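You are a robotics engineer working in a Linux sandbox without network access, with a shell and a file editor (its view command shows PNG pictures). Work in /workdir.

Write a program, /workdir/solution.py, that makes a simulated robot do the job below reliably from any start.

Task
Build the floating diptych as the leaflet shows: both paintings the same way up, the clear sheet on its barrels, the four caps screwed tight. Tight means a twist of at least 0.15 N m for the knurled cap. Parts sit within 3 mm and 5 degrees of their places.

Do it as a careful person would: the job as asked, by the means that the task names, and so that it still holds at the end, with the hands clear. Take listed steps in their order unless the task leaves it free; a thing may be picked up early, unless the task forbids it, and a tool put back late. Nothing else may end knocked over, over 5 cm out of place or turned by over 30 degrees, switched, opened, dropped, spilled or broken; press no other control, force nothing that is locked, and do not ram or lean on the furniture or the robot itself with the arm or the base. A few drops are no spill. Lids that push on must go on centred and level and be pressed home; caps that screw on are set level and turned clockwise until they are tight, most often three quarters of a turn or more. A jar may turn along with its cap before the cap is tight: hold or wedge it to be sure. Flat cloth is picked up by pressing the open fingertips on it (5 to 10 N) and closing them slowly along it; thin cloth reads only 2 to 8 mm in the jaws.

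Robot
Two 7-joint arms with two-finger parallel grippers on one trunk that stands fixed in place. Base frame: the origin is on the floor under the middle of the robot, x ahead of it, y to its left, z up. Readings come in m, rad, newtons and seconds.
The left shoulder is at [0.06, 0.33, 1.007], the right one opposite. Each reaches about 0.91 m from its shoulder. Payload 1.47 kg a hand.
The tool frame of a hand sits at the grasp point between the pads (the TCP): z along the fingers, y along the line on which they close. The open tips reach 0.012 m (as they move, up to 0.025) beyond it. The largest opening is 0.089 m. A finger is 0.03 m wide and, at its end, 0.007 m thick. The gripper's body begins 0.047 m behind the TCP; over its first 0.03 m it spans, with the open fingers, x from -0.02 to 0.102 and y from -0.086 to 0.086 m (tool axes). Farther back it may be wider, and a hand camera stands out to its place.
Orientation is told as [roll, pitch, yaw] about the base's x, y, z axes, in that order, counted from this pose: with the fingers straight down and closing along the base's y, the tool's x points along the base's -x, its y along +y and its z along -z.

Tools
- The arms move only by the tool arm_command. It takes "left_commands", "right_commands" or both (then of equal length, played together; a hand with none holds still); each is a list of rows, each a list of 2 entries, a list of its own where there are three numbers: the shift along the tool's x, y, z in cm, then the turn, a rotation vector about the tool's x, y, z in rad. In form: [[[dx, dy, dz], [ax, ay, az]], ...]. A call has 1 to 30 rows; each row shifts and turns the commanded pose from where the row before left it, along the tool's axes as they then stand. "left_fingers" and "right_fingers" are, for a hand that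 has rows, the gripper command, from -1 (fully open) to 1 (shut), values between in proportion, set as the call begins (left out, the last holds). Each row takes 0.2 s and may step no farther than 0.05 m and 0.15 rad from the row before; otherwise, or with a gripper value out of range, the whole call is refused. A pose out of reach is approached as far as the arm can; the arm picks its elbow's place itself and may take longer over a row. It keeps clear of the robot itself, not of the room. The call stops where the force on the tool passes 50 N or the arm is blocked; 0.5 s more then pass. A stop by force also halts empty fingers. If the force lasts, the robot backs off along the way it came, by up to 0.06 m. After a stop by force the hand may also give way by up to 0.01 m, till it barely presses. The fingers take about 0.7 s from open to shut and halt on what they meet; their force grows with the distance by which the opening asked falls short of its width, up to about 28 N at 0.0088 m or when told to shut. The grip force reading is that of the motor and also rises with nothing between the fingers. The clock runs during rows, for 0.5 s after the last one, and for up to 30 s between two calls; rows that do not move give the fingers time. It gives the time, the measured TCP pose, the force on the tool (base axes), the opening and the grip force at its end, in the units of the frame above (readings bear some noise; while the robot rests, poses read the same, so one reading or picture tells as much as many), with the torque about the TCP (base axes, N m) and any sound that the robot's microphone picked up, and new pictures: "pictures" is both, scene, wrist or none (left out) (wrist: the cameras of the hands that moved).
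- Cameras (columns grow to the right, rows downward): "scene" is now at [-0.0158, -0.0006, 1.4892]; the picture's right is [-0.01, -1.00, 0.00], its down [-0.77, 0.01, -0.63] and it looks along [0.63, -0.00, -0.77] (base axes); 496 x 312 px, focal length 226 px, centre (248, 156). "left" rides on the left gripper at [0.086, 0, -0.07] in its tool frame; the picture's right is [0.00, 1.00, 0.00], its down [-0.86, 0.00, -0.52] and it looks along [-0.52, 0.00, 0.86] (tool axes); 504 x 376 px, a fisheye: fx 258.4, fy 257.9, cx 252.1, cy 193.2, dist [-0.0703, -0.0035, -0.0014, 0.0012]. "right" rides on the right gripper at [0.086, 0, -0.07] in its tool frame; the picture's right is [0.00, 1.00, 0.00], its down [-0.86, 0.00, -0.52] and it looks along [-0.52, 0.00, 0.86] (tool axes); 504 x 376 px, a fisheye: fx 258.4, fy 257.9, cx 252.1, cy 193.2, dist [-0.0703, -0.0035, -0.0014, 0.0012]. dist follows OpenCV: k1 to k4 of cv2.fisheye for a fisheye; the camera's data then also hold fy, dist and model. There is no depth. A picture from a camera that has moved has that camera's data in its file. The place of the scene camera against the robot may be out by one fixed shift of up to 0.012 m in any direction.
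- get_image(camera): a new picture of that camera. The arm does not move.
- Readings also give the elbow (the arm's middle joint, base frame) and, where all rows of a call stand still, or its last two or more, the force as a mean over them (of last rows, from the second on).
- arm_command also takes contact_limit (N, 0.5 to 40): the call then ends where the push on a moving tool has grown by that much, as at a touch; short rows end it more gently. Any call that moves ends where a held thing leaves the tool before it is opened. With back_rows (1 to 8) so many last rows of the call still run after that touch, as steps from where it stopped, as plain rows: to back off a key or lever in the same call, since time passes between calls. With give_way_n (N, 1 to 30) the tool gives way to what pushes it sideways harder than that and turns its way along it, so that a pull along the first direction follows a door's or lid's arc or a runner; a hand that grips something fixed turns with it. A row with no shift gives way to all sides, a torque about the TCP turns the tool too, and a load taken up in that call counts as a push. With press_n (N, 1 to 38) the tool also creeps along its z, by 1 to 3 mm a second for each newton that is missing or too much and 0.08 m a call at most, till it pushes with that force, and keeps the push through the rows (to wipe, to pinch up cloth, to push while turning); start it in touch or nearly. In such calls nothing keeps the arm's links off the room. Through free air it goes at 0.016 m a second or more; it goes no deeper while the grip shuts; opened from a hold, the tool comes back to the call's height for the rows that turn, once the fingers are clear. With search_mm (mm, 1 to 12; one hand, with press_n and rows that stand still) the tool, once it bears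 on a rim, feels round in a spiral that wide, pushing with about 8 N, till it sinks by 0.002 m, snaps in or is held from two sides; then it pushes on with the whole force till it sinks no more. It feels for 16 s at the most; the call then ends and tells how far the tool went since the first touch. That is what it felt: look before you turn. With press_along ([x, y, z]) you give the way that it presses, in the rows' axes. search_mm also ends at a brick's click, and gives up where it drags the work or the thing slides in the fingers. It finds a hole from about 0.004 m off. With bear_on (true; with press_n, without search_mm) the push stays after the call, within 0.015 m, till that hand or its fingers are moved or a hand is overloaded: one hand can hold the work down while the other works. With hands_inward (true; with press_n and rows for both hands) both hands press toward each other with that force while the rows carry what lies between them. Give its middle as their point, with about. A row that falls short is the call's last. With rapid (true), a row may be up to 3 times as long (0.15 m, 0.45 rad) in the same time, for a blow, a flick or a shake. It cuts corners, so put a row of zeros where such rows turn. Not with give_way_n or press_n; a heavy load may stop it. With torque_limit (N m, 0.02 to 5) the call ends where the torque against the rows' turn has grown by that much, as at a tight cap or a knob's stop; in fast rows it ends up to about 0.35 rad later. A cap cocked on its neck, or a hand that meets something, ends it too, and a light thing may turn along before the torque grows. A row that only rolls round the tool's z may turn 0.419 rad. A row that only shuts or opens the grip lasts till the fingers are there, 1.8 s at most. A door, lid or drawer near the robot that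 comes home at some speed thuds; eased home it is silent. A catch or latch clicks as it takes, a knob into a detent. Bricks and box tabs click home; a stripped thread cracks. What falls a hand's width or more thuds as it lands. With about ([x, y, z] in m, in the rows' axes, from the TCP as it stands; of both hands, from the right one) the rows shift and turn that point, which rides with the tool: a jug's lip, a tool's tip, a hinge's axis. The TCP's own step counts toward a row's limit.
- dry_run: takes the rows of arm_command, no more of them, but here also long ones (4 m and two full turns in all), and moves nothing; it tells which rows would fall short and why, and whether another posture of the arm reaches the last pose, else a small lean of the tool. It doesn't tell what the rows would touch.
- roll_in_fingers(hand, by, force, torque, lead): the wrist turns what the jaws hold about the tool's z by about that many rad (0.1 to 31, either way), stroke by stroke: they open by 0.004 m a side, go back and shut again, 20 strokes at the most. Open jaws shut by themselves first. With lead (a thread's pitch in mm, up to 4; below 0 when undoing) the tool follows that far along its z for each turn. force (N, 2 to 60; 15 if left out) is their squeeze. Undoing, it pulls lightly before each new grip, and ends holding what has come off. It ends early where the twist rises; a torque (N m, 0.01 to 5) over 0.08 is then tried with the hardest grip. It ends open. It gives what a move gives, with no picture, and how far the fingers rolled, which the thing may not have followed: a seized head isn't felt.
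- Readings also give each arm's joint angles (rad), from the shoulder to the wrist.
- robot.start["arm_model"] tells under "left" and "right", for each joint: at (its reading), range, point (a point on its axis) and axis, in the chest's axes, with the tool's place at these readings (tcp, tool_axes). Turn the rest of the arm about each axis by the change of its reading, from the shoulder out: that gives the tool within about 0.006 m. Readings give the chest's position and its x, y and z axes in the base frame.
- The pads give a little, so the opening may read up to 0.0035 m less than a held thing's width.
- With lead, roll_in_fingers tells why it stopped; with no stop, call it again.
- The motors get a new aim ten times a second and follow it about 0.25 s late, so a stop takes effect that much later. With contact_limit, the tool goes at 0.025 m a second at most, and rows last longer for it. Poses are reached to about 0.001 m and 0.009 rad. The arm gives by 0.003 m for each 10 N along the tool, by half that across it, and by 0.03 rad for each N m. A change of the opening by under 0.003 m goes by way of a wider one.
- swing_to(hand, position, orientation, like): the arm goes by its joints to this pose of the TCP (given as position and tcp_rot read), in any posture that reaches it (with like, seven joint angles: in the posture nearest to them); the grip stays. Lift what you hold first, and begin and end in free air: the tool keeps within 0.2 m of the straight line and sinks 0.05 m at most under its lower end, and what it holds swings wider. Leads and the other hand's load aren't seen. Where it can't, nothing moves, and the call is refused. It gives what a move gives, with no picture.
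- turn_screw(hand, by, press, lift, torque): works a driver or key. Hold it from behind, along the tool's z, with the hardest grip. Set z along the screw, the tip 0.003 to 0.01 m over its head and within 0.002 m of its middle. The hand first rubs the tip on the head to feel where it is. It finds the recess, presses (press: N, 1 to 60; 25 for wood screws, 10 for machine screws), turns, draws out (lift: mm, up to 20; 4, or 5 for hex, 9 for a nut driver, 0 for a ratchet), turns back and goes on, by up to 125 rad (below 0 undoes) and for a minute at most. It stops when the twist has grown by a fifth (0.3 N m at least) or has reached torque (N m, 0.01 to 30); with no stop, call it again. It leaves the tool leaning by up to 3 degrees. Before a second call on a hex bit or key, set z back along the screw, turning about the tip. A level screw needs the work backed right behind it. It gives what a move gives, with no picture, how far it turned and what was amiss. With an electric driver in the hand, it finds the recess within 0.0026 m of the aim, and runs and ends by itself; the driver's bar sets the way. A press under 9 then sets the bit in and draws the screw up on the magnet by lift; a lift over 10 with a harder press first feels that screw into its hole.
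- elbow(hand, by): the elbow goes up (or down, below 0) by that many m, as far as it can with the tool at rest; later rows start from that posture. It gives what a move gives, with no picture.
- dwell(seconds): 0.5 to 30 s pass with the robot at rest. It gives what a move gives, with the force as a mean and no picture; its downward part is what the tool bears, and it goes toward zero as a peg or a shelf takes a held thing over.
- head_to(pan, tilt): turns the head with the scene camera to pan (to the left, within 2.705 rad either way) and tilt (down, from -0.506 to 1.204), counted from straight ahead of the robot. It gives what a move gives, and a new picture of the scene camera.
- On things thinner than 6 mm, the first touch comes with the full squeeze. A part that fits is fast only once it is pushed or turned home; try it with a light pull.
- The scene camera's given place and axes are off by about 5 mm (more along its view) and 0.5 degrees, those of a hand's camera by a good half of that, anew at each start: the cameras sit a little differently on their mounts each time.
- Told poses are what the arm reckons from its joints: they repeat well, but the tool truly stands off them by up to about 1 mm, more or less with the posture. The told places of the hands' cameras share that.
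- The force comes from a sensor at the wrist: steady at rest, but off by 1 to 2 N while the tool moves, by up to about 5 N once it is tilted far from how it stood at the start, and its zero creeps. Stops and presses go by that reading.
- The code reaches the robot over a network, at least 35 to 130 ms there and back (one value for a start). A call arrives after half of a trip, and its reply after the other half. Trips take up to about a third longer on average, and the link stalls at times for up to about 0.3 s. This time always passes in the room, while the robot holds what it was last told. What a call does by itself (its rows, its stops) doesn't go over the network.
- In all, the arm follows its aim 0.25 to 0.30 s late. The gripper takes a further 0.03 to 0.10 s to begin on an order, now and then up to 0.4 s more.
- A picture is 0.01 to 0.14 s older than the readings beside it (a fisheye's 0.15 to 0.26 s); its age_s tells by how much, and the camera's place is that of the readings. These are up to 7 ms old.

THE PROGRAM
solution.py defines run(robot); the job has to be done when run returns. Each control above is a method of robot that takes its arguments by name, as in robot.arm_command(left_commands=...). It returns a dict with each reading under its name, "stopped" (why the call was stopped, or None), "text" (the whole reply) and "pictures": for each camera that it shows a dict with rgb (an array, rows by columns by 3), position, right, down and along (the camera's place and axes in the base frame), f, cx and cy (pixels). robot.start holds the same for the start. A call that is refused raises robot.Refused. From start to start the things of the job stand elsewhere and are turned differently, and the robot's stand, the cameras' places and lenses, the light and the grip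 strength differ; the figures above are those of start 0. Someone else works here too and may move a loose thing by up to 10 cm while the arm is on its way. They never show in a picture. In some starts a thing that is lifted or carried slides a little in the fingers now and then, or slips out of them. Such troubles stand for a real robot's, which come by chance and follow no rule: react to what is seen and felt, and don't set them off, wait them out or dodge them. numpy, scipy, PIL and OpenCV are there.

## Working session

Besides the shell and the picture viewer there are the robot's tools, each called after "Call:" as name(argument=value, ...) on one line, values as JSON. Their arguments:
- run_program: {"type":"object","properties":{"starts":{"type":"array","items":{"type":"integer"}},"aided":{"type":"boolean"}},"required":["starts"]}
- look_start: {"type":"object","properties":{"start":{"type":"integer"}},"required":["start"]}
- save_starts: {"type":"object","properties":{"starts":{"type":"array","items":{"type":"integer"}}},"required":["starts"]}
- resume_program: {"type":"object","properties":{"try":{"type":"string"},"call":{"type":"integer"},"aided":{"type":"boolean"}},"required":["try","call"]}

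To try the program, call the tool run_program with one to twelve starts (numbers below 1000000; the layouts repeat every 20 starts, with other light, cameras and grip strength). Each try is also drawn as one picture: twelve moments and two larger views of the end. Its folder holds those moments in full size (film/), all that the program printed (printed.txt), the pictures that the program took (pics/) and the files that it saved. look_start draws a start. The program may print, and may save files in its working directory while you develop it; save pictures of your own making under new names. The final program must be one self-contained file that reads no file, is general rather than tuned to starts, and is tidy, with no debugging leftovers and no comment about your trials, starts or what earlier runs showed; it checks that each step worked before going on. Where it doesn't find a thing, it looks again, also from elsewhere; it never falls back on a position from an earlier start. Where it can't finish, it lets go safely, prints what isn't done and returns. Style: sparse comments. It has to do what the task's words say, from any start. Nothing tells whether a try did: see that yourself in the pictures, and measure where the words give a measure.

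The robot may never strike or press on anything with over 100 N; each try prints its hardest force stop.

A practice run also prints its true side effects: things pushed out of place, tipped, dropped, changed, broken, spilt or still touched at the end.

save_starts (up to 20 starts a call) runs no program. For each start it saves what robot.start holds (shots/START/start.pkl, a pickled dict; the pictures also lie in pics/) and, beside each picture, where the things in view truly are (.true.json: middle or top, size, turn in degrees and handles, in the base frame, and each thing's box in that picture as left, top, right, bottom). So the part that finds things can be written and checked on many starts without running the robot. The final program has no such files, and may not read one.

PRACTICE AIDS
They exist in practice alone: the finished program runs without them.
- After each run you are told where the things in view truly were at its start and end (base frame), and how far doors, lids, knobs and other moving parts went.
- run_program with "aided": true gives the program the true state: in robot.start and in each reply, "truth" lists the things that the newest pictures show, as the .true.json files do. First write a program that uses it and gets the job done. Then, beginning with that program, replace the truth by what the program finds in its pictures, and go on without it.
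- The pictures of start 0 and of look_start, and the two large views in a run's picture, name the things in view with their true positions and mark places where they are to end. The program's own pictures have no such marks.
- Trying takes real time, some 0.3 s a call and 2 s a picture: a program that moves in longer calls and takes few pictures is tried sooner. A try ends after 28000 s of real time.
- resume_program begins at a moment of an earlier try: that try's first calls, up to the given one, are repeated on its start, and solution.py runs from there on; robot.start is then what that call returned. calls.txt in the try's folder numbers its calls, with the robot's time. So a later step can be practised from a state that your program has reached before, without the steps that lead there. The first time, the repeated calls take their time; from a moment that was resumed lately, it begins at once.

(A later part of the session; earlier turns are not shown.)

```bash
cd /workdir && cat src/30_shapes.py src/40_scene.py
```

```text
# ---------------------------------------------------------------- the things' outlines

def plaque_skyline(eye):
    """The bevelled edges that face away from the camera; the origin is the middle of the top face."""
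    return [line(n * (d - BEVEL) if d - eye @ n > eye[2] else n * d - EZ * BEVEL, t, length - 0.003, n, WARM, 0.005)
            for n, d, t, length in sides(PLAQUE) if eye @ n < d]


def plaque_outline(eye):
    return plaque_skyline(eye) + [line(n * d - (n + EZ) * BEVEL / 2, t, length - 0.003, n, LIGHT + WARM, 0.008)
                                  for n, d, t, length in sides(PLAQUE) if eye @ n >= d]


def empty_plaque_outline(eye):
    return plaque_outline(eye) + [line(EY * y + n * d, t, length - 0.004, n, LIGHT, 0.008)
                                  for y in POCKET_Y.values() for n, d, t, length in sides(POCKET)]


def board_outline(eye):
    return [line(n * d, t, length - 0.01, n, -WARM, 0.012) for n, d, t, length in sides(BOARD)]


def leaflet_outline(eye, share=1.0):
    """The leaflet's origin is the middle of its foot; it leans back along x."""
    up = np.array([math.sin(LEAFLET_LEAN), 0, math.cos(LEAFLET_LEAN)])
    half = share * LEAFLET_HEIGHT / up[2] / 2
    return [line(0.001 * EZ, EY, LEAFLET_HALF_WIDTH, -up, LIGHT, 0.012),
            *(line(s * LEAFLET_HALF_WIDTH * EY + half * up, up, half, s * EY, LIGHT, 0.008) for s in (-1, 1))]


def sheet_outline(eye):
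    """The foot of each side that faces the camera, else its top edge."""
    half = SHEET + SHEET_RIM
    return [line(n * d + EZ * half[2] * np.sign(d - eye @ n), t, length - 0.003, n, GREEN, 0.005)
            for n, d, t, length in sides(half)]


def stud_outline(eye):
    return turned_outline(eye, [(STUD_R, -STUD_HEIGHT / 2), (STUD_R, STUD_HEIGHT / 2)], LIGHT, 36)


def painting_outline(eye):
    """Both edges of the white border, but not the outer one above a side that faces the camera."""
    return [line(EZ * CANVAS[2] + n * (d - inset), t, length - 0.004, way * n, LIGHT, 0.004)
            for n, d, t, length in sides(CANVAS) for inset, way in ((0, 1), (BORDER, -1))
            if inset or eye @ n < d + 0.03 * eye[2]]


def barrel_rim(_):
    return [ring(EZ * BARREL_H / 2, BARREL_R, LIGHT, 24)]


def barrel_outline(eye):
    return barrel_rim(eye) + [ring(EZ * BARREL_H / 2, BARREL_BORE, LIGHT, 16, dark_inside=True)]


def on_side(samples):
    """Swaps x and z in an outline."""
    return np.concatenate([samples[:, :3, ::-1], samples[:, 3:]], 1)


def lying_barrel_outline(eye):
    """The bright side of a barrel whose axis lies along x, and its bore if that faces the camera."""
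    half, tint = BARREL_H / 2, LIGHT + WARM
    shares = np.array([-1, *np.linspace(-0.5, 0.5, 7), 1])
    angle = math.atan2(eye[2], eye[1]) + math.acos(BARREL_R / norm(eye[1:])) * shares
    out = np.stack([0 * angle, np.cos(angle), np.sin(angle)], 1)
    parts = [line(0.85 * BARREL_R * n, EX, half - 0.002, n, tint, 0.003) for n in out[[0, -1]]]
    parts += [edge(BARREL_R * out[1:-1] + s * half * EX, np.cross(EX, out[1:-1]), s * EX, tint) for s in (-1, 1)]
    if abs(eye[0]) - half > 0.4 * norm(eye):
        parts.append(on_side(ring(EZ * half * np.sign(eye[0]), BARREL_BORE, LIGHT, 6, dark_inside=True)))
    return parts


def cap_outline(eye):
    half = CAP_H / 2
    profile = [(CAP_R - 0.001, -half), (CAP_R, 0.001 - half), (CAP_R, half - 0.001), (CAP_R - 0.001, half)]
    return turned_outline(eye, profile, GOLD, 40)


def wheel_outline(eye):
    """A cap on its side, with its closed face toward x."""
    return [on_side(samples) for samples in cap_outline(eye[::-1])]


@dataclass(frozen=True, eq=False)
class Kind:
    """A kind of loose part: its shape, how it is searched for and how it is gripped."""
    name: str
    outline: Callable
    half: np.ndarray
    round: bool
    face: float
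    turns: list
    step: float
    least_score: float
    least_share: float
    tilts: tuple = ()
    tip_height: float = 0.003

    @property
    def width(self):
        return 2 * self.half[1]

    def extent(self, axes, direction):
        """How far the part reaches from its centre in this direction."""
        d = np.abs(direction @ axes)
        return float(np.hypot(*d[:2]) * self.half[0] + d[2] * self.half[2] if self.round else d @ self.half)


PAINTING = Kind("painting", painting_outline, CANVAS, False, face=CANVAS[2], turns=yaws(0, 22, PI / 45), step=0.0015,
                least_score=0.19, least_share=0.8, tilts=(0.1, 0.19, 0.28), tip_height=0.006)
BARREL = Kind("barrel", barrel_outline, np.array([BARREL_R, BARREL_R, BARREL_H / 2]), True, face=BARREL_H / 2,
              turns=[np.eye(3)], step=0.0012, least_score=0.45, least_share=0.75)
LYING = Kind("barrel", lying_barrel_outline, np.array([BARREL_H / 2, BARREL_R, BARREL_R]), False, face=0.0,
             turns=yaws(0, 6, PI / 13), step=0.0015, least_score=0.5, least_share=0.6)
CAP = Kind("cap", cap_outline, np.array([CAP_R, CAP_R, CAP_H / 2]), True, face=0.0, turns=[np.eye(3)], step=0.0015,
           least_score=0.6, least_share=0.5, tilts=(0.58,))
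WHEEL = Kind("cap", wheel_outline, np.array([CAP_H / 2, CAP_R, CAP_R]), False, face=0.0, turns=LYING.turns, step=0.0015,
             least_score=0.5, least_share=0.5)
FLIPPED = replace(CAP)
UPENDED = {LYING: BARREL, FLIPPED: WHEEL, WHEEL: CAP}


@dataclass(eq=False)
class Part:
    kind: Kind
    pose: Pose
    name: str
    score: float = 1.0

    def leans(self):
        return self.kind.round and self.pose.tilt > 0.07

    def is_ready(self):
        """Whether the part can go to its seat as it lies."""
        return not self.leans() and self.kind not in UPENDED

    def rank(self):
        return self.score + 0.35 * (self.kind is PAINTING) + 0.15 * (self.kind is CAP) - 0.1 * (self.kind is WHEEL)

    def solid(self):
        return solid(self.pose, self.kind.half, self.kind.round)

    def hull(self, margin=0.0):
        return self.pose.at(corners(self.kind.half + margin))


def has_its_colour(view, kind, pose):
    """Parts on their sides have like outlines, but only the caps are of brass."""
    colours, _ = view.sample(view.project(pose.p + np.r_[corners(0.003), corners(0.006)])[None])
    red, _, blue = np.log(colours[0].T + 3)
    return kind not in (LYING, WHEEL) or (np.percentile(red - blue, 80) > 0.35) == (kind is WHEEL)


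def face_shades(view, face):
    """The brightness in the middle of a cap's face and around that."""
    circles = np.stack([ring(0 * EZ, r, LIGHT, 12)[:, 0] for r in (0.0005, 0.0015, 0.003, 0.005, 0.007, 0.0085)])
    shades = np.log(view.sample(view.project(face.at(circles)))[0] @ LIGHT + 10)
    return shades[:3], shades[3:]


def read_cap(view, merit, kind, found):
    """Tells a cap's closed face, which is plain, from its threaded one, and amends a reading by that."""
    if kind is CAP:
        middle, around = face_shades(view, found.pose @ Pose.flat(EZ * CAP_H / 2))
        if middle.min() < np.percentile(around, 25) - 0.3 and found.pose.tilt < 0.07:
            return merit, FLIPPED, found
        return merit + 0.15 * (np.std([middle, around]) < 0.1), CAP, found
    side = unit(found.pose.local(view.eye.p))[0]
    if kind is WHEEL and abs(side) > 0.3:
        middle, around = face_shades(view, found.pose @ Pose(np.sign(side) * EX * CAP_H / 2, rot(EY * PI / 2)))
        if (middle.max() > np.median(around) + 0.4) == (side > 0):
            found.pose = found.pose @ Pose.flat([0, 0, 0], PI)
    return merit, kind, found


def read_painting(view, part):
    """Names a painting by the hues of its ends and turns its x to the sky; false if they are alike."""
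    patch = np.array([[x, y, CANVAS[2]] for x in (0.028, 0.033, 0.038) for y in np.linspace(-0.02, 0.02, 7)])
    hues = []
    for end in (1, -1):
        colours, _ = view.sample(view.project(part.pose.at(patch * [end, 1, 1]))[None])
        red, green, blue = np.log(np.median(colours[0], 0) + 3)
        hues.append(np.array([red - green, blue - green]))
    match = {"summer": (hues[0] - hues[1]) @ [0.0, 1.0], "evening": (hues[0] - hues[1]) @ [0.95, -0.3]}
    part.name = max(match, key=lambda name: abs(match[name]))
    if match[part.name] < 0:
        part.pose = part.pose @ Pose.flat([0, 0, 0], PI)
    log("read", part.name, {k: round(float(v), 2) for k, v in match.items()})
    return abs(match[part.name]) > 0.25


# ---------------------------------------------------------------- what lies where

class Scene:
    """The board, plaque, leaflet and sheet, the loose parts and the parts built in so far."""

    def __init__(self):
        self.board = self.plaque = self.leaflet = self.sheet = self.stand = None
        self.sheet_on = False
        self.sightings = []
        self.refuted = []
        self.seats = []

    @property
    def loose(self):
        """The likeliest sightings, as many of each name as are still to be built in."""
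        ranked = sorted(self.sightings, key=Part.rank, reverse=True)
        return [part for name, count in KIT.items() for part in
                [p for p in ranked if p.name == name][:count - sum(seat.name == name for seat in self.seats)]]

    @property
    def table(self):
        return self.board.p[2] - 2 * BOARD[2]

    @property
    def cruise(self):
        return self.board.p[2] + CRUISE

    def carry_height(self, points):
        """Loads go low, so that they can't fall far, except near the plaque and the sheet's stand."""
        beside = [norm(np.maximum(np.abs(pose.local(points)) - PLAQUE, 0)[:, :2]) for pose in (self.plaque, self.stand)]
        return self.board.p[2] + np.interp(np.minimum(*beside), [0.05, 0.11], [CRUISE, CARRY])

    def built(self):
        return [Part(part.kind, self.plaque @ part.pose, part.name) for part in self.seats]

    def ledges(self):
        """The raised surfaces, from low to high, as (top face, half size, height of the step)."""
        tops = [(self.plaque, PLAQUE)]
        if self.sheet_on:
            tops = [(self.plaque.moved(EZ * (SHEET_HEIGHT + SHEET[2])), SHEET)]
        ledges = [(self.board, BOARD, 2 * BOARD[2])] + [(top, half, top.p[2] - self.board.p[2]) for top, half in tops]
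        return ledges + [(part.pose.moved(EZ * CANVAS[2]), CANVAS, 2 * (CANVAS[2] - POCKET[2]))
                         for part in self.built() if part.kind is PAINTING and not self.sheet_on]

    def height(self, point):
        tops = [top.p[2] for top, half, _ in self.ledges() if (np.abs(top.local(point)) < half)[:2].all()]
        return max(tops, default=self.table)

    def may_lie_at(self, point):
        x, y, _ = self.board.local(point)
        on_stand = (np.abs(self.stand.local(point)) < SHEET - 0.015)[:2].all()
        return -BOARD[0] - 0.06 < x < BOARD[0] + 0.28 and abs(y) < BOARD[1] + 0.25 and not on_stand

    def leaflet_hull(self):
        back = LEAFLET_HEIGHT * math.tan(LEAFLET_LEAN)
        return self.leaflet.at([[x, s * (LEAFLET_HALF_WIDTH + 0.003), z] for s in (-1, 1)
                                for x, z in ((-0.003, 0), (back, LEAFLET_HEIGHT), (LEAFLET_DEPTH, 0))])

    def from_leaflet(self, points):
        half = np.array([LEAFLET_DEPTH / 2, LEAFLET_HALF_WIDTH, LEAFLET_HEIGHT / 2])
        block = solid(self.leaflet @ Pose.flat(half * [1, 0, 1]), half)(points)
        face = self.leaflet.local(points) @ [-math.cos(LEAFLET_LEAN), 0, math.sin(LEAFLET_LEAN)]
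        return np.maximum(block, face) - 0.005

    def room(self, points, but=None):
        """The least distance from these points to anything that stands on the table."""
        points = points.reshape(-1, 3)
        least = self.from_leaflet(points).min()
        low = points[points[:, 2] < self.cruise + 0.02]
        if len(low):
            solids = [part.solid() for part in self.loose + self.built() if part is not but]
            solids += [solid(self.plaque.moved(-EZ * 0.013), PLAQUE)]
            solids += [solid(self.plaque @ Pose.flat(stud), np.array([0.003, 0.003, STUD_HEIGHT]), True) for stud in STUDS]
            solids += [solid(self.stand.moved(-EZ * 0.023), SHEET + EZ * 0.023)]
            least = min(least, *(distance(low).min() for distance in solids))
        return least

    def headroom(self, points):
        """The least height of these points over the surface below them."""
        floor = np.full(len(points), self.table)
        for top, half, _ in self.ledges():
            floor[(np.abs(top.local(points)) < half + 0.002)[:, :2].all(1)] = top.p[2]
        return (points[:, 2] - floor).min()

    def level_rests(self, view, kind, seen):
        """Where a part on this line of sight would stand on each surface that can bear it."""
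        rests = []
        for level in sorted({self.table, *(top.p[2] for top, _, _ in self.ledges())}):
            p = view.slide(seen.at(EZ * kind.face), level + kind.half[2] + kind.face) - EZ * kind.face
            rest = Pose(p, seen.levelled().R)
            footprint = rest.at(corners(kind.half - 0.004))
            if any(abs(self.height(p + nudge) - level) < 1e-4 for nudge in corners(0.004)) \
                    and max(map(self.height, footprint)) < level + 1e-4:
                rests.append(rest)
        return rests

    def tipped_rests(self, view, kind, seen):
        """How a part on this line of sight would lie if it leant on the edge of the board or plaque."""
        rests = []
        for top, half, drop in self.ledges():
            local = top.local(seen.p)[:2]
            beyond = np.abs(local) - half[:2]
            way = np.maximum(beyond, 0) if beyond.min() > 0 else beyond == beyond.max()
            outward = top.R[:, :2] @ unit(way * np.sign(local))
            extent = kind.extent(seen.R, outward)
            if -0.006 < beyond.max() < extent + 0.004:
                for tilt in kind.tilts:
                    axes = rot(np.cross(EZ, outward) * tilt) @ seen.R
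                    z = top.p[2] - drop + kind.extent(axes, EZ)
                    rests.append(Pose(view.slide(seen.at(EZ * kind.face), z + kind.face) - axes[:, 2] * kind.face, axes))
        return rests

    def spot(self, view, middle, half, on_plaque=False):
        """Notes the loose parts that the picture shows about middle, on the plaque or else beside it."""
        hulls = [self.leaflet_hull(), *(part.hull(0.002) for part in self.built() if part.kind.round)]
        level = self.height(self.plaque.p) + 0.002
        if not on_plaque:
            hulls.append(self.plaque.at(corners(PLAQUE + 0.002) - EZ * PLAQUE[2]))
            level = self.table + BOARD[2]
        view = view.without(hulls)
        for kind in (PAINTING, BARREL, LYING, CAP, WHEEL):
            centre = np.r_[middle[:2], level + kind.half[2]]
            for score, pose in search(view, kind.outline, centre, half, kind.step, kind.turns, 8, kind.least_score, kind.face):
                found = fit([view], kind.outline, pose, level_spread(0.004, 0.004, 0.1), (3, 2))
                if not (self.may_lie_at(pose.p) and found.good(0.35, 25 if kind is PAINTING else 9)):
                    continue
                pose = (self.level_rests(view, kind, found.pose) or [found.pose])[0]
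                if any(built.kind is kind and apart(built.pose.p, pose.p) < 0.02 for built in self.built()):
                    continue
                doubts = sum(old.kind.name == kind.name and apart(old.pose.p, pose.p) < 0.02 for old in self.refuted)
                part = Part(kind, pose, kind.name, (score - kind.least_score) * found.share - 0.15 * doubts)
                if read_painting(view, part) if kind is PAINTING else has_its_colour(view, kind, pose):
                    self.note(part)

    def note(self, new):
        """Of two sightings in one place, keeps the likelier."""
        def covers(a, b):
            doubtful = a.kind is PAINTING and b.kind is not PAINTING and a.score < 0.1
            return not doubtful and a.solid()(np.r_[b.pose.p[:2], a.pose.p[2]]) < 0.008

        rivals = [old for old in self.sightings if covers(old, new) or covers(new, old)]
        if all(new.rank() > old.rank() for old in rivals):
            self.sightings = [old for old in self.sightings if old not in rivals] + [new]

    def forget(self, part):
        self.sightings = [other for other in self.sightings if other is not part]

    def refute(self, part):
        """Forgets a sighting that came to nothing, and trusts later ones in its place less."""
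        self.forget(part)
        self.refuted.append(part)

    def readings(self, view, kind, guess):
        """Fits of a part near the guess, standing level or leaning on a ledge, as (merit, kind, fit)."""
        groups = [yaws(guess.yaw, 3, 0.05)] if kind is PAINTING else [[turn] for turn in kind.turns]
        least = max(0.15, kind.least_score - 0.1)
        for _, seen in itertools.chain(*(search(view, kind.outline, guess.p, 0.014, 0.001, turns, 1, least, kind.face)
                                         for turns in groups)):
            if not has_its_colour(view, kind, seen):
                continue
            level_rests, tipped_rests = self.level_rests(view, kind, seen), self.tipped_rests(view, kind, seen)
            for rest in level_rests:
                level = fit([view], kind.outline, rest, level_spread(0.003, 0.001, 0.1), (3, 2, 2))
                merit = level.share + 0.06 - 50 * abs(level.pose.p[2] - rest.p[2])
                level.pose.p = view.slide(level.pose.at(EZ * kind.face), rest.p[2] + kind.face) - EZ * kind.face
                yield merit, kind, level
            for rest in tipped_rests + [seen] * (kind is PAINTING or not (tipped_rests or level_rests)):
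                for _, pose in search(view, kind.outline, rest.p, 0.008, 0.001, [rest.R], top=kind.face):
                    spread = [0.004, 0.004, 0.0012, 0.05, 0.05, 0.05] if kind is CAP else [0.004, 0.004, 0.002, 0.1, 0.1, 0.05]
                    tipped = fit([view], kind.outline, pose, spread, (5, 4, 3, 2, 2))
                    yield tipped.share, kind, tipped

    def tumbled_painting(self, view, part, half):
        """The best fit, about the part's place, of a painting that may lie askew on top of other things."""
        others = [other for other in self.loose if other.kind is PAINTING and other.name != part.name]
        view = view.without(other.hull(0.001) for other in others + self.built())
        best, middle = Fit(part.pose, 0.0, 0, None), np.r_[part.pose.p[:2], self.height(part.pose.p) + CANVAS[2]]
        ways = (EX, -EX, EY, -EY)
        leans = [0 * EX] + [0.25 * way for way in ways], [0.65 * way for way in ways]
        for lean, rise in [(lean, rise) for group in leans for rise in (0.0, 0.012, -0.012, 0.024) for lean in group]:
            turns = [turn @ rot(lean) for turn in PAINTING.turns]
            for _, pose in search(view, painting_outline, middle + EZ * rise, half, 0.002, turns, 2, top=CANVAS[2]):
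                found = fit([view], painting_outline, pose, [0.004, 0.004, 0.006, 0.15, 0.15, 0.05], (6, 5, 4, 3, 2, 2))
                if found.count > best.count and unit(found.pose.local(view.eye.p))[2] > 0.3:
                    best = found
            if best.good(0.95, 80):
                break
        log("tumbled", best.pose.p, round(best.pose.tilt, 2), round(best.share, 2), best.count)
        return best

    def examine(self, view, part):
        """Measures a part from close by; tells whether it is still there."""
        view = view.without([self.leaflet_hull(), *(built.hull() for built in self.built() if built.kind.round)])
        kinds = {"barrel": (BARREL, LYING, CAP, WHEEL), "cap": (CAP, WHEEL)}.get(part.name, [PAINTING])
        tries = [read_cap(view, *entry) for kind in kinds for entry in self.readings(view, kind, part.pose)]
        log("examine", part.name, [(kind_name(k), round(float(m), 2), round(f.pose.tilt, 2), round(f.share, 2), f.count) for m, k, f in tries])
        if part.kind is PAINTING and not any(found.good(0.9) for _, _, found in tries):
            found = self.tumbled_painting(view, part, 0.04)
            tries.append((found.share - 0.05, PAINTING, found))
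        tries = [entry for entry in tries if entry[2].good(entry[1].least_share)]
        if tries:
            _, part.kind, best = max(tries, key=lambda entry: entry[0])
            part.pose, part.name, part.score = best.pose, part.kind.name, 1.0
            log("  is", part.name, part.pose.p, round(part.pose.yaw, 2), round(part.pose.tilt, 2))
            if part.kind is not PAINTING or read_painting(view, part):
                return True
        self.refute(part)
        return False

    def track_plaque(self, view, hidden=(), anywhere=False):
        """Measures the plaque anew, by the sheet once that is on; gives how far it moved, or None if unseen.

        Only a view of the whole plaque will do to search for it anywhere.
        """
        view = view.without([*hidden, *(part.hull() for part in self.loose + self.built() if part.kind is not PAINTING)])
        outline, rise, blur = (sheet_outline, SHEET_HEIGHT, 0.25) if self.sheet_on else (plaque_outline, 0.0, 1e-3)
        before = self.plaque.moved(EZ * rise)
        fits = [fit([view], outline, before, level_spread(0.0015, 1e-5, 0.015), (5, 3, 2), blur=blur)]
        if anywhere:
            for _, pose in search(view, outline, before.p, 0.13, 0.002, yaws(before.yaw, 16, 0.035), 3, least=0.3):
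                fits.append(fit([view], outline, pose, level_spread(0.004, 1e-5, 0.04), (6, 3, 2), blur=blur))
        found = max(fits, key=Fit.support)
        log("plaque", (found.pose.p - before.p) * 1000, round(found.pose.yaw, 4), round(found.share, 2), found.count)
        if not found.good(0.7, 60 if anywhere else 20):
            return None
        self.plaque = found.pose.moved(-EZ * rise)
        return max(apart(found.pose.at(stud), before.at(stud)) for stud in STUDS)
```

```bash
cd /workdir && cat src/50_arm.py; sed -n 1,300p src/60_job.py
```

```text
# ---------------------------------------------------------------- the arms

WRIST_LENGTH, WRIST_OFFSET, ARM_SPAN = 0.247, 0.076, 0.636
TWIST_LIMIT = 2.7
ROW_SHIFT, ROW_TURN, ROWS = 0.045, 0.14, 30
TOUCHED = "as much as was asked"


def divide(between, start, goal, shift=ROW_SHIFT):
    """Poses from between(share) that lie no more than a row apart."""
    count = max(1, math.ceil(max(norm(goal.p - start.p) / shift, start.angle_to(goal) / ROW_TURN)))
    while True:
        poses = [between(k / count) for k in range(1, count)] + [goal]
        if all(a.angle_to(b) < ROW_TURN * 1.05 for a, b in zip([start] + poses, poses)):
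            return poses
        count += 1 + count // 8


def rows(poses):
    steps = [a.inverse() @ b for a, b in zip(poses, poses[1:])]
    return [[(step.p * 100).tolist(), rotvec(step.R).tolist()] for step in steps]


def play(paths, opening=None, rest=0, **options):
    """Moves the arms along their paths together; gives why they stopped short, if they did."""
    length = max(map(len, paths.values())) + rest
    paths = {arm: [arm.pose, *path] for arm, path in paths.items()}
    paths = {arm: (path + path[-1:] * length)[:length + 1] for arm, path in paths.items()}
    for first in range(0, length, ROWS):
        orders = {arm.side + "_commands": rows(path[first:first + ROWS + 1]) for arm, path in paths.items()}
        if opening is not None:
            orders.update({arm.side + "_fingers": 1 - 2 * opening / FULL_OPENING for arm in paths})
        reply = next(iter(paths)).robot.arm_command(**orders, **options)
        for arm in paths:
            arm.read(reply)
        log.move(paths, first, options, reply)
        if reply["stopped"]:
            return reply["stopped"]
    return None


def move(goals, shift=ROW_SHIFT, **options):
    """Straight moves of one hand or of both in step."""
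    count = max(len(divide(functools.partial(arm.pose.toward, goal), arm.pose, goal, shift)) for arm, goal in goals.items())
    return play({arm: [arm.pose.toward(goal, (k + 1) / count) for k in range(count)] for arm, goal in goals.items()}, **options)


def lower(goals, top, force=4.0):
    """Takes the hands to top above their goals, then down until they touch; gives where each ends from its goal."""
    heights = [top, *np.linspace(top, 0, math.ceil(top / 0.004) + 1)]
    stopped = play({arm: [goal.moved(EZ * z) for z in heights] for arm, goal in goals.items()}, contact_limit=force)
    if stopped and TOUCHED not in stopped:
        raise Mishap(stopped)
    return np.array([arm.pose.p - goal.p for arm, goal in goals.items()])


def feel_for_hole(goals, rim, through, force=4.0, probes=30):
    """Lowers a load that may be held up at rim over its goal, until it gets below through.

    After each miss the hands aim where the hole is then likeliest to be.
    """
    steps = np.arange(-16, 17) * 0.00025
    places = np.stack(np.broadcast_arrays(steps[:, None], steps, 0.0), -1)
    chance = (1 + (norm(places) / 0.0018) ** 2) ** -2.5
    for _ in range(probes):
        aim = places[np.unravel_index(gaussian_filter(chance, 2).argmax(), chance.shape)] - EZ * 0.003
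        landed = aim + lower({arm: goal.moved(aim) for arm, goal in goals.items()}, rim + 0.006, force)
        log("probe", aim[:2] * 1000, landed * 1000)
        if landed[:, 2].max() < through:
            return True
        chance *= 1 - 0.9 * np.exp(-(norm(places - landed.mean(0) * [1, 1, 0]) / 0.0009) ** 4)
    return False


class Arm:
    def __init__(self, robot, side, scene):
        self.robot, self.side, self.scene = robot, side, scene
        self.sign = 1 if side == "left" else -1
        self.shoulder = np.add(robot.start["chest position"], robot.start["arm_model"][side]["point"][1])
        self.home = Pose(self.shoulder + [0.24, self.sign * 0.2, 0.02], tool_axes(0.0))
        self.mount = np.zeros(6)
        self.load = np.zeros((0, 3))
        self.read(robot.start)

    def read(self, reply):
        axes = Rotation.from_euler("xyz", reply[self.side + "_tcp_rot"]).as_matrix() @ tool_axes(PI)
        self.pose = Pose(np.array(reply[self.side + "_position"], float), axes)
        self.width = reply[self.side + "_width"]
        self.swivel = reply[self.side + "_joint angles"][2]
        self.force = np.array(reply[self.side + "_force"], float)

    @property
    def stride(self):
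        return 0.028 if len(self.load) else ROW_SHIFT

    def look(self):
        reply = self.robot.get_image(camera=self.side)
        log.picture(self, reply)
        return View(reply["pictures"][self.side], self.mount, self.pose, self.width)

    def move(self, goal, **options):
        return move({self: goal}, **options)

    def set_fingers(self, opening):
        return play({self: []}, opening, rest=4)

    def swing_home(self):
        """Brings the arm into the posture that all later moves keep: elbow up, camera outward."""
        like = [-self.sign * self.azimuth(self.home), -0.3, 0, 2.1, 0, 1.3, 0]
        orientation = Rotation.from_matrix(self.home.R @ tool_axes(PI).T).as_euler("xyz")
        self.read(self.robot.swing_to(hand=self.side, position=self.home.p.tolist(), orientation=orientation.tolist(), like=like))

    def go_home(self):
        if not self.is_at(self.home, 0.02):
            self.travel(self.home)
        if abs(self.swivel) > 0.3:
            self.swing_home()

    def azimuth(self, pose):
        return heading(pose.p - WRIST_LENGTH * pose.R[:, 2] - self.shoulder)

    def posture(self, pose):
        """The tool's lean from straight down, and its twist from facing away from the shoulder."""
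        lean = turn_between(-EZ, pose.R[:, 2])
        return lean, wrap(heading(rot(-lean) @ pose.R[:, 0]) - self.azimuth(pose))

    def posed(self, p, lean, twist):
        azimuth = self.azimuth(Pose(p, rot(lean) @ tool_axes(0.0)))
        return Pose(p, rot(lean) @ tool_axes(azimuth + twist))

    def wrist_joint(self, pose):
        outward = self.posed(pose.p, self.posture(pose)[0], 0.0).R[:, 0]
        return pose.p - WRIST_LENGTH * pose.R[:, 2] - WRIST_OFFSET * outward

    def reaches(self, pose, slack=0.0):
        wrist = pose.p - WRIST_LENGTH * pose.R[:, 2]
        return (norm(self.wrist_joint(pose) - self.shoulder) < ARM_SPAN + slack
                and apart(wrist, self.shoulder) > 0.16 - 2 * slack
                and abs(self.posture(pose)[1]) < TWIST_LIMIT + 20 * slack)

    def leaning(self, pose, about):
        """The pose, turned about a point by the least lean that brings it within reach."""
        axis = np.cross(unit((pose.p - self.shoulder) * [1, 1, 0]), EZ)
        for angle in sorted(np.arange(-0.4, 0.9, 0.08), key=abs):
            leant = Pose(about + rot(axis * angle) @ (pose.p - about), rot(axis * angle) @ pose.R)
            if self.reaches(leant):
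                return leant
        raise Mishap("a viewpoint is out of reach")

    def points(self, pose, *widths):
        joint = self.wrist_joint(pose) + 0.055 * np.r_[np.eye(3), -np.eye(3), unit(corners(1))]
        return np.r_[pose.at(np.r_[hand_points(*(round(w, 3) for w in widths or [self.width])), self.load]), joint]

    def load_hulls(self):
        return [self.pose.at(self.load)] if len(self.load) else []

    def raised(self, pose, *widths):
        """The pose straight above at which hand and load pass over everything but the leaflet."""
        points = self.points(pose, *widths)
        needed = self.scene.carry_height(points) if len(self.load) else self.scene.cruise
        return pose.moved(EZ * max(0.0, (needed - points[:, 2]).max()))

    def arc(self, start, goal):
        (lean_a, twist_a), (lean_b, twist_b) = self.posture(start), self.posture(goal)
        return divide(lambda s: self.posed(start.p + s * (goal.p - start.p), lean_a + s * (lean_b - lean_a),
                                           twist_a + s * (twist_b - twist_a)), start, goal, self.stride)

    def route(self, goal, widths):
        """A way at cruising height to the goal, with detours if the leaflet or the shoulder is in between."""
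        start, sink = self.raised(self.pose, *widths), EZ * (0.1 if len(self.load) else 0.0)

        def gap(pose):
            return self.scene.from_leaflet(self.points(pose, *widths)).min()

        needed = min(0.02, gap(start) - 0.002, gap(goal) - 0.002)
        aside = [np.zeros(3)] + [self.scene.leaflet.R @ way * length for length in (0.07, 0.15) for way in
                                 (-EX, self.sign * EY, unit(self.sign * EY - EX), EX)]
        for first, last in sorted(itertools.product(aside, aside), key=lambda pair: norm(np.array(pair)).sum()):
            stops = [self.pose, start, start.moved(first), goal.moved(last), goal]
            path = [self.raised(pose.moved(-sink), *widths) if leg else pose
                    for leg, (a, b) in enumerate(zip(stops, stops[1:]))
                    if norm(a.p - b.p) + a.angle_to(b) > 1e-6 for pose in self.arc(a, b)]
            if all(self.reaches(pose, 0.01) and gap(pose) >= min(needed, gap(self.pose)) for pose in path):
                return path[:-1] + [goal]
        raise Mishap("there is no clear way for the hand")

    def travel(self, goal, opening=None):
        """Goes over the table to the goal, or to cruising height above it, and comes to rest."""
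        widths = (self.width, opening or self.width)
        goal = self.raised(goal, *widths)
        path = self.route(goal, widths)
        path = [pose for a, b in zip([self.pose] + path, path)
                for pose in divide(functools.partial(a.toward, b), a, b, min(0.049, 1.2 * self.stride))]
        stopped = play({self: path}, opening, rest=2)
        if not stopped and not self.is_at(goal, 0.003):
            stopped = self.move(goal, rest=3)
        if stopped or not self.is_at(goal, 0.01):
            raise Mishap(stopped or "the hand fell short")

    def is_at(self, pose, within):
        return norm(self.pose.p - pose.p) < within and self.pose.angle_to(pose) < 7 * within

    def lower(self, goal, top, force=4.0):
        """Comes straight down on the goal from top above it; gives how far short it stopped."""
        if not self.is_at(goal.moved(EZ * top), 0.008):
            self.move(goal.moved(EZ * top), shift=0.02)
        return lower({self: goal}, top, force)[0, 2]

    def let_go(self, opening):
        self.set_fingers(opening)
        self.load = np.zeros((0, 3))
        self.move(self.raised(self.pose), rest=2)


# ---------------------------------------------------------------- the job

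@dataclass
class Grip:
    """A way to take a part; tool is the tool's pose in the part's frame.

    An askew grip takes it across its corners, and serves only to move it into the open.
    """
    cost: float
    tool: Pose
    pitch: float
    width: float
    opening: float
    upends: bool
    askew: bool


@dataclass
class Plan:
    cost: float
    arm: Arm
    grip: Grip
    tool: Pose
    direct: bool


@dataclass
class Hold:
    """A part in a hand; offset is the part's pose in the tool's frame."""
    arm: Arm
    part: Part
    grip: Grip
    offset: Pose

    @property
    def pose(self):
        return self.arm.pose @ self.offset

    @property
    def axes(self):
        """Along the pads, across them and up."""
        across = self.arm.pose.R[:, 1]
        along = unit(np.cross(across, EZ))
        return np.stack([along, across, np.cross(along, across)], 1)

    def is_empty(self):
        return self.arm.width < self.grip.width - 0.0026

    def is_firm(self):
        return not self.is_empty() and (self.grip.askew or self.arm.width < self.grip.width + 0.0026)

    def set_pose(self, pose):
        self.offset = self.arm.pose.inverse() @ pose
        self.arm.load = self.offset.at(corners(self.part.kind.half))

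    def tool_for(self, pose):
        return pose @ self.offset.inverse()


def crowding(gap, wanted=0.012):
    return 60 * max(0.0, wanted - gap) + 4 * (gap < 0.003)


@functools.lru_cache(maxsize=None)
def grips(kind, leans):
    """The ways to take a part, cheapest first.

    To upend a part, the camera's side is lowered and the fingers keep off the end that becomes its foot.
    """
    on_its_side, found = kind in (LYING, WHEEL), []
    square = 6 if on_its_side else 1 if kind.round and not leans else 12
    for sector, pitch, lift, shift in itertools.product(
            range(0, 24, 12 if kind is PAINTING else 1), (0.0, 0.15, -0.15, 0.3, -0.3, 0.45, 0.6, 0.75),
            (0.0, 0.003, 0.006, 0.009), (0.0, 0.008, -0.008, 0.011, -0.011)):
        axes, askew = tool_axes(sector * PI / 12, pitch), sector % square > 0
        upends = kind in UPENDED and pitch <= 0 and not shift and not askew and (kind.round or sector % 12 == 0)
        if upends:
            along = kind.half[0] - 0.0165 - 0.006 * pitch
            cost = 3 * abs(pitch + 0.15) + 2 * (kind is WHEEL and sector > 0)
        else:
            along = np.clip(-0.025 * pitch, -0.007, 0.007) + shift
            cost = 2.5 * pitch ** 2 + 10000 * shift ** 2 + 3 * (kind in UPENDED) + 1.5 * askew
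        height = kind.tip_height + lift - kind.half[2] + 0.015 * abs(math.sin(pitch)) + along * math.sin(pitch)
        if height < (-0.001 if on_its_side else kind.half[2] - 0.004) and (upends or abs(along) < 0.0115):
            span = 2 * kind.extent(np.eye(3), axes[:, 1])
            width = 2 * kind.half[:2].min() if askew else span
            tool = Pose(EZ * height - axes @ [along, 0, fingertip(span)], axes)
            found += [Grip(cost + 120 * lift + extra, tool, pitch, width, span + slack, upends, askew)
                      for slack, extra in ((0.017, 0.0), (0.008, 1.0))]
    return sorted(found, key=lambda grip: grip.cost)


class Job:
    def __init__(self, robot):
        self.robot = robot
        self.scene = Scene()
        self.arms = self.left, self.right = Arm(robot, "left", self.scene), Arm(robot, "right", self.scene)
        self.hold = None
        self.lost = None
        self.sheet_grip = None
        self.surveys = 0
        self.random = np.random.default_rng(0)

    def attempt(self, what, step, *arguments, tries=4):
        for _ in range(tries):
            try:
                log("==", what)
                return step(*arguments)
            except (Mishap, self.robot.Refused) as mishap:
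                log("MISHAP", what, mishap)
                reason = mishap
                self.free_hands()
        raise Stuck(f"{what}: {reason}")

    def use(self, arm):
        """Takes the other hand out of the way, and sets this arm's elbow right if it has wandered."""
        (self.left if arm is self.right else self.right).go_home()
        if abs(arm.swivel) > 0.7 and not self.hold:
            arm.go_home()
        return arm

    def free_hands(self):
        """Sets down what a hand still holds, and lifts the hands."""
        if self.sheet_grip:
            self.return_sheet()
        hold = self.hold
        if hold and not hold.is_empty():
            try:
                self.put_aside()
            except (Mishap, self.robot.Refused):
                hold.arm.move(hold.arm.pose.moved(-EZ * 0.09), contact_limit=4)
        if self.hold:
            hold.part.pose = hold.pose
            self.hold, self.lost = None, (hold.arm, hold.part)
            hold.arm.let_go(hold.grip.opening)
        for arm in self.arms:
            arm.load = np.zeros((0, 3))
            if self.scene.board is not None and norm(arm.raised(arm.pose).p - arm.pose.p) > 0.002:
                arm.move(arm.raised(arm.pose))

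    # -------- getting bearings

    def overview(self):
        """Finds the large things roughly with the head camera."""
        scene = self.scene
        for pan, tilt in ((0.0, 0.9), (0.25, 0.8), (-0.25, 1.0), (0.0, 0.7)):
            view = View(self.robot.head_to(pan=pan, tilt=tilt)["pictures"]["scene"])
            middle = np.array([0.55, 0.0, TABLE_GUESS + 2 * (BOARD[2] + PLAQUE[2])])
            plaque = search(view, empty_plaque_outline, middle, (0.3, 0.45), 0.004, yaws(0, 6, 0.08), least=0.5)
            if not plaque:
                continue
            scene.plaque = fit([view], empty_plaque_outline, plaque[0][1], level_spread(0.01, 1e-5, 0.1), (3, 2)).pose
            base = scene.plaque.p - EZ * 2 * PLAQUE[2]
            board = search(view, board_outline, base, 0.15, 0.005, yaws(0, 10, 0.02), least=0.3)
            leaflet = search(view, functools.partial(leaflet_outline, share=0.3), base + [0.22, 0, -2 * BOARD[2]],
                             (0.17, 0.3), 0.005, yaws(0, 9, 0.05), least=0.45)
            sheets = search(view.without([scene.plaque.at(corners(PLAQUE + 0.01))]), sheet_outline, base + EZ * 0.047,
                            (0.15, 0.45), 0.004, yaws(0, 5, 0.08), count=3, least=0.08)
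            log("overview", plaque[0][0], [s for s, _ in board], [s for s, _ in leaflet], [(round(s, 2), p.p) for s, p in sheets])
            if board and leaflet and sheets:
                scene.board = board[0][1]
                scene.leaflet = fit([view], leaflet_outline, leaflet[0][1], level_spread(0.01, 1e-5, 0.05), (4, 3, 2)).pose
                return [scene.plaque.inverse() @ pose for _, pose in sheets]
        raise Stuck("the plaque, the board, the leaflet or the sheet is not to be seen")

    def view_of(self, arm, target, facing, height, pitch=0.0, opening=FULL_OPENING):
        """A picture with the target in its middle and the fingertips about height over it."""
        axes = tool_axes(facing, pitch)
        pose = arm.leaning(Pose(target + axes @ [0.5 * height - 0.02, 0, -height], axes), target)
        for _ in range(15):
            if self.scene.from_leaflet(arm.points(pose, opening or arm.width)).min() > 0.03:
                break
            pose = pose.moved(-self.scene.leaflet.R[:, 0] * 0.015)
        self.use(arm).travel(pose, opening)
        return arm.look()

    def calibrate(self, arm):
        """Feels the plaque's height, then fits its pose and the camera's mount to pictures from several sides."""
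        scene, views = self.scene, []
        outward = heading(scene.plaque.p - arm.shoulder)
        for twist, height, aside in ((0, 0.2, 0), (-1.9, 0.11, 0), (0, 0.075, -0.05), (1.9, 0.11, 0), (0, 0.075, 0.05)):
            views.append(self.view_of(arm, scene.plaque.at(EY * aside * arm.sign), outward - arm.sign * twist, height))
            if len(views) == 1:
                found = search(views[0], empty_plaque_outline, scene.plaque.p, 0.13, 0.002, yaws(scene.plaque.yaw, 10, 0.04), least=0.3)
                if not found:
                    self.overview()
                    raise Mishap("the plaque is not where it was seen")
                shift = found[0][1].p - scene.plaque.p
                scene.plaque = found[0][1]
                if norm(shift) < 0.035:
                    scene.board, scene.leaflet = scene.board.moved(shift), scene.leaflet.moved(shift)
        rough = fit(views, plaque_skyline, scene.plaque, level_spread(0.01, 0.02, 0.05), (12, 8, 4, 2), mount=arm.mount, blur=1e-3)
        if not rough.good(0.6, 200):
            raise Mishap("the pictures of the plaque disagree")
        spot = Pose(rough.pose.at([0, arm.sign * STUDS[0][1], fingertip(0.016) - 0.016]), tool_axes(rough.pose.yaw))
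        arm.travel(spot, 0.016)
        above = arm.lower(spot, 0.032, force=3) - 0.016
        arm.move(arm.raised(arm.pose))
        if abs(above) > 0.013:
            raise Mishap("the plaque was not felt where it was seen")
        found = fit(views, plaque_skyline, rough.pose.moved(EZ * above), [0.01, 0.01, 1e-4, 0.001, 0.001, 0.05],
                    (10, 4, 2, 2), mount=rough.mount, blur=1e-3)
        if not found.good(0.7, 200):
            raise Mishap("the plaque's felt height doesn't agree with its pictures")
        log("calibrate", arm.side, rough.pose.p, found.pose.p, rotvec(found.pose.R) * 1000, round(found.share, 2), found.mount * 1000)
        rise = EZ * (found.pose.p[2] - scene.plaque.p[2])
        scene.board, scene.leaflet = scene.board.moved(rise), scene.leaflet.moved(rise)
        arm.mount, scene.plaque = found.mount, found.pose.levelled()

    def find_sheet(self, guesses):
        scene = self.scene
        for guess in guesses:
            arm = self.left if scene.plaque.local(guess.p)[1] > -0.1 else self.right
            for _ in range(2):
                view = self.view_of(arm, guess.p, guess.yaw, 0.115)
                if apart(guess.p, scene.plaque.p) > 0.2:
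                    view = view.without([scene.plaque.at(corners(PLAQUE + 0.003) - EZ * PLAQUE[2])])
                for _, pose in search(view, sheet_outline, guess.p, 0.13, 0.002, yaws(guess.yaw, 10, 0.04), least=0.25):
                    found = fit([view], sheet_outline, pose, level_spread(0.005, 0.003, 0.05), (5, 3, 2))
                    log("sheet", found.pose.p, round(found.pose.yaw, 3), round(found.share, 2), found.count)
                    if found.good(0.65, 50) and apart(pose.p, guess.p) < 0.03:
                        scene.sheet, scene.stand = found.pose, scene.stand or found.pose
                        return
                    guess = pose
        raise Mishap("the clear sheet is not to be seen")

    def survey(self):
        """Looks over the table for loose parts; later rounds look from other sides and farther."""
        scene, later = self.scene, self.surveys > 0
        self.surveys += 1
        spots = [(self.right, -0.06, 0.03), (self.right, -0.08, -0.19), (self.right, -0.07, -0.43),
                 (self.right, 0.14, -0.45), (self.right, 0.12, -0.27)]
        if self.surveys % 3 == 0:
            spots += [(self.left, 0.04, 0.13), (self.left, -0.08, 0.33)]
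        views = []
        for arm, x, y in spots:
            spot = scene.board.at([x, y, 0]) + later * self.random.normal(0, 0.025, 3) * [1, 1, 0]
            facing = scene.board.yaw + arm.sign * (PI / 2 if self.surveys % 2 else 0.5)
            views.append((spot, self.view_of(arm, spot, facing, 0.22, -0.25)))
        if not later:
            pictures = [view for _, view in views]
            board = fit(pictures, board_outline, scene.board, level_spread(0.02, 1e-5, 0.03), (16, 8, 4, 2))
            leaflet = fit(pictures, leaflet_outline, scene.leaflet, level_spread(0.01, 1e-5, 0.04), (12, 6, 3, 2))
            log("board", board.pose.p, round(board.pose.yaw, 3), round(board.share, 2), "leaflet", leaflet.pose.p, round(leaflet.pose.yaw, 3), round(leaflet.share, 2), leaflet.pose.p - scene.leaflet.p)
            scene.board = board.pose if board.good(0.4) else scene.board
            scene.leaflet = leaflet.pose if leaflet.good(0.4) else scene.leaflet
        scene.sightings = []
        for spot, view in views:
            scene.spot(view, spot, 0.22)
        if later:
            scene.spot(views[0][1], scene.plaque.p, PLAQUE[:2], on_plaque=True)
        log("survey", [(p.name[0] + kind_name(p.kind), p.pose.p, round(p.score, 2)) for p in scene.loose], len(scene.sightings))

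    def get_bearings(self):
        for arm in self.arms:
            arm.swing_home()
        sheets = self.overview()
        self.attempt("calibrating the left camera", self.calibrate, self.left)
        self.attempt("finding the sheet", self.find_sheet, [self.scene.plaque @ pose for pose in sheets], tries=2)
        self.attempt("calibrating the right camera", self.calibrate, self.right)

    def refind_plaque(self, arm):
        scene = self.scene
        for twist, height in ((0.0, 0.16), (-1.2, 0.2), (1.2, 0.24)):
            view = self.view_of(arm, scene.plaque.p, heading(scene.plaque.p - arm.shoulder) + twist * arm.sign, height,
                                opening=None if self.hold else FULL_OPENING)
            if scene.track_plaque(view, arm.load_hulls(), anywhere=True) is not None:
                return
        raise Mishap("the plaque is not to be seen")

    # -------- picking up

    def seat_tool(self, hold, seat):
        """The best tool pose that puts the held part on its seat, with its cost."""
        arm, kind, options = hold.arm, hold.part.kind, []
        for yaw in np.arange(24) * PI / 12 if kind.round else [0.0]:
            tool = hold.tool_for(self.scene.plaque @ seat @ Pose.flat([0, 0, 0], yaw))
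            if arm.reaches(tool) and arm.reaches(tool.moved(EZ * HOVER)):
                options.append((0.15 * arm.posture(tool)[1] ** 2, tool))
        best = (math.inf, None)
        for cost, tool in sorted(options, key=lambda option: option[0]):
            if cost < best[0]:
                gap = self.scene.room(tool.at(hand_points(round(hold.grip.width + 0.008, 3))), but=hold.part)
                best = min(best, (cost + 100 * max(0.0, 0.003 - gap) + 10 * (gap < -0.003), tool), key=lambda option: option[0])
        return best

    def plan_pick(self, part, seat, near=None):
        """The cheapest grip that is clear of everything, if there is one; near is a tool pose to keep close to."""
        scene, best, least, seat_costs = self.scene, None, 12.0, {}
        frame = Pose.flat(part.pose.p, heading(part.pose.R[:, 2])) if part.leans() else part.pose
        for grip, arm in itertools.product(grips(part.kind, part.leans()), (self.right, self.left)):
            if grip.cost >= least:
                break
            tool = frame @ grip.tool
            cost = grip.cost + 0.8 * (arm is self.left)
            cost += 0.3 * tool.angle_to(near) if near else self.random.uniform(0, 0.05)
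            if cost >= least or apart(tool.p, arm.shoulder) > 0.9:
                continue
```

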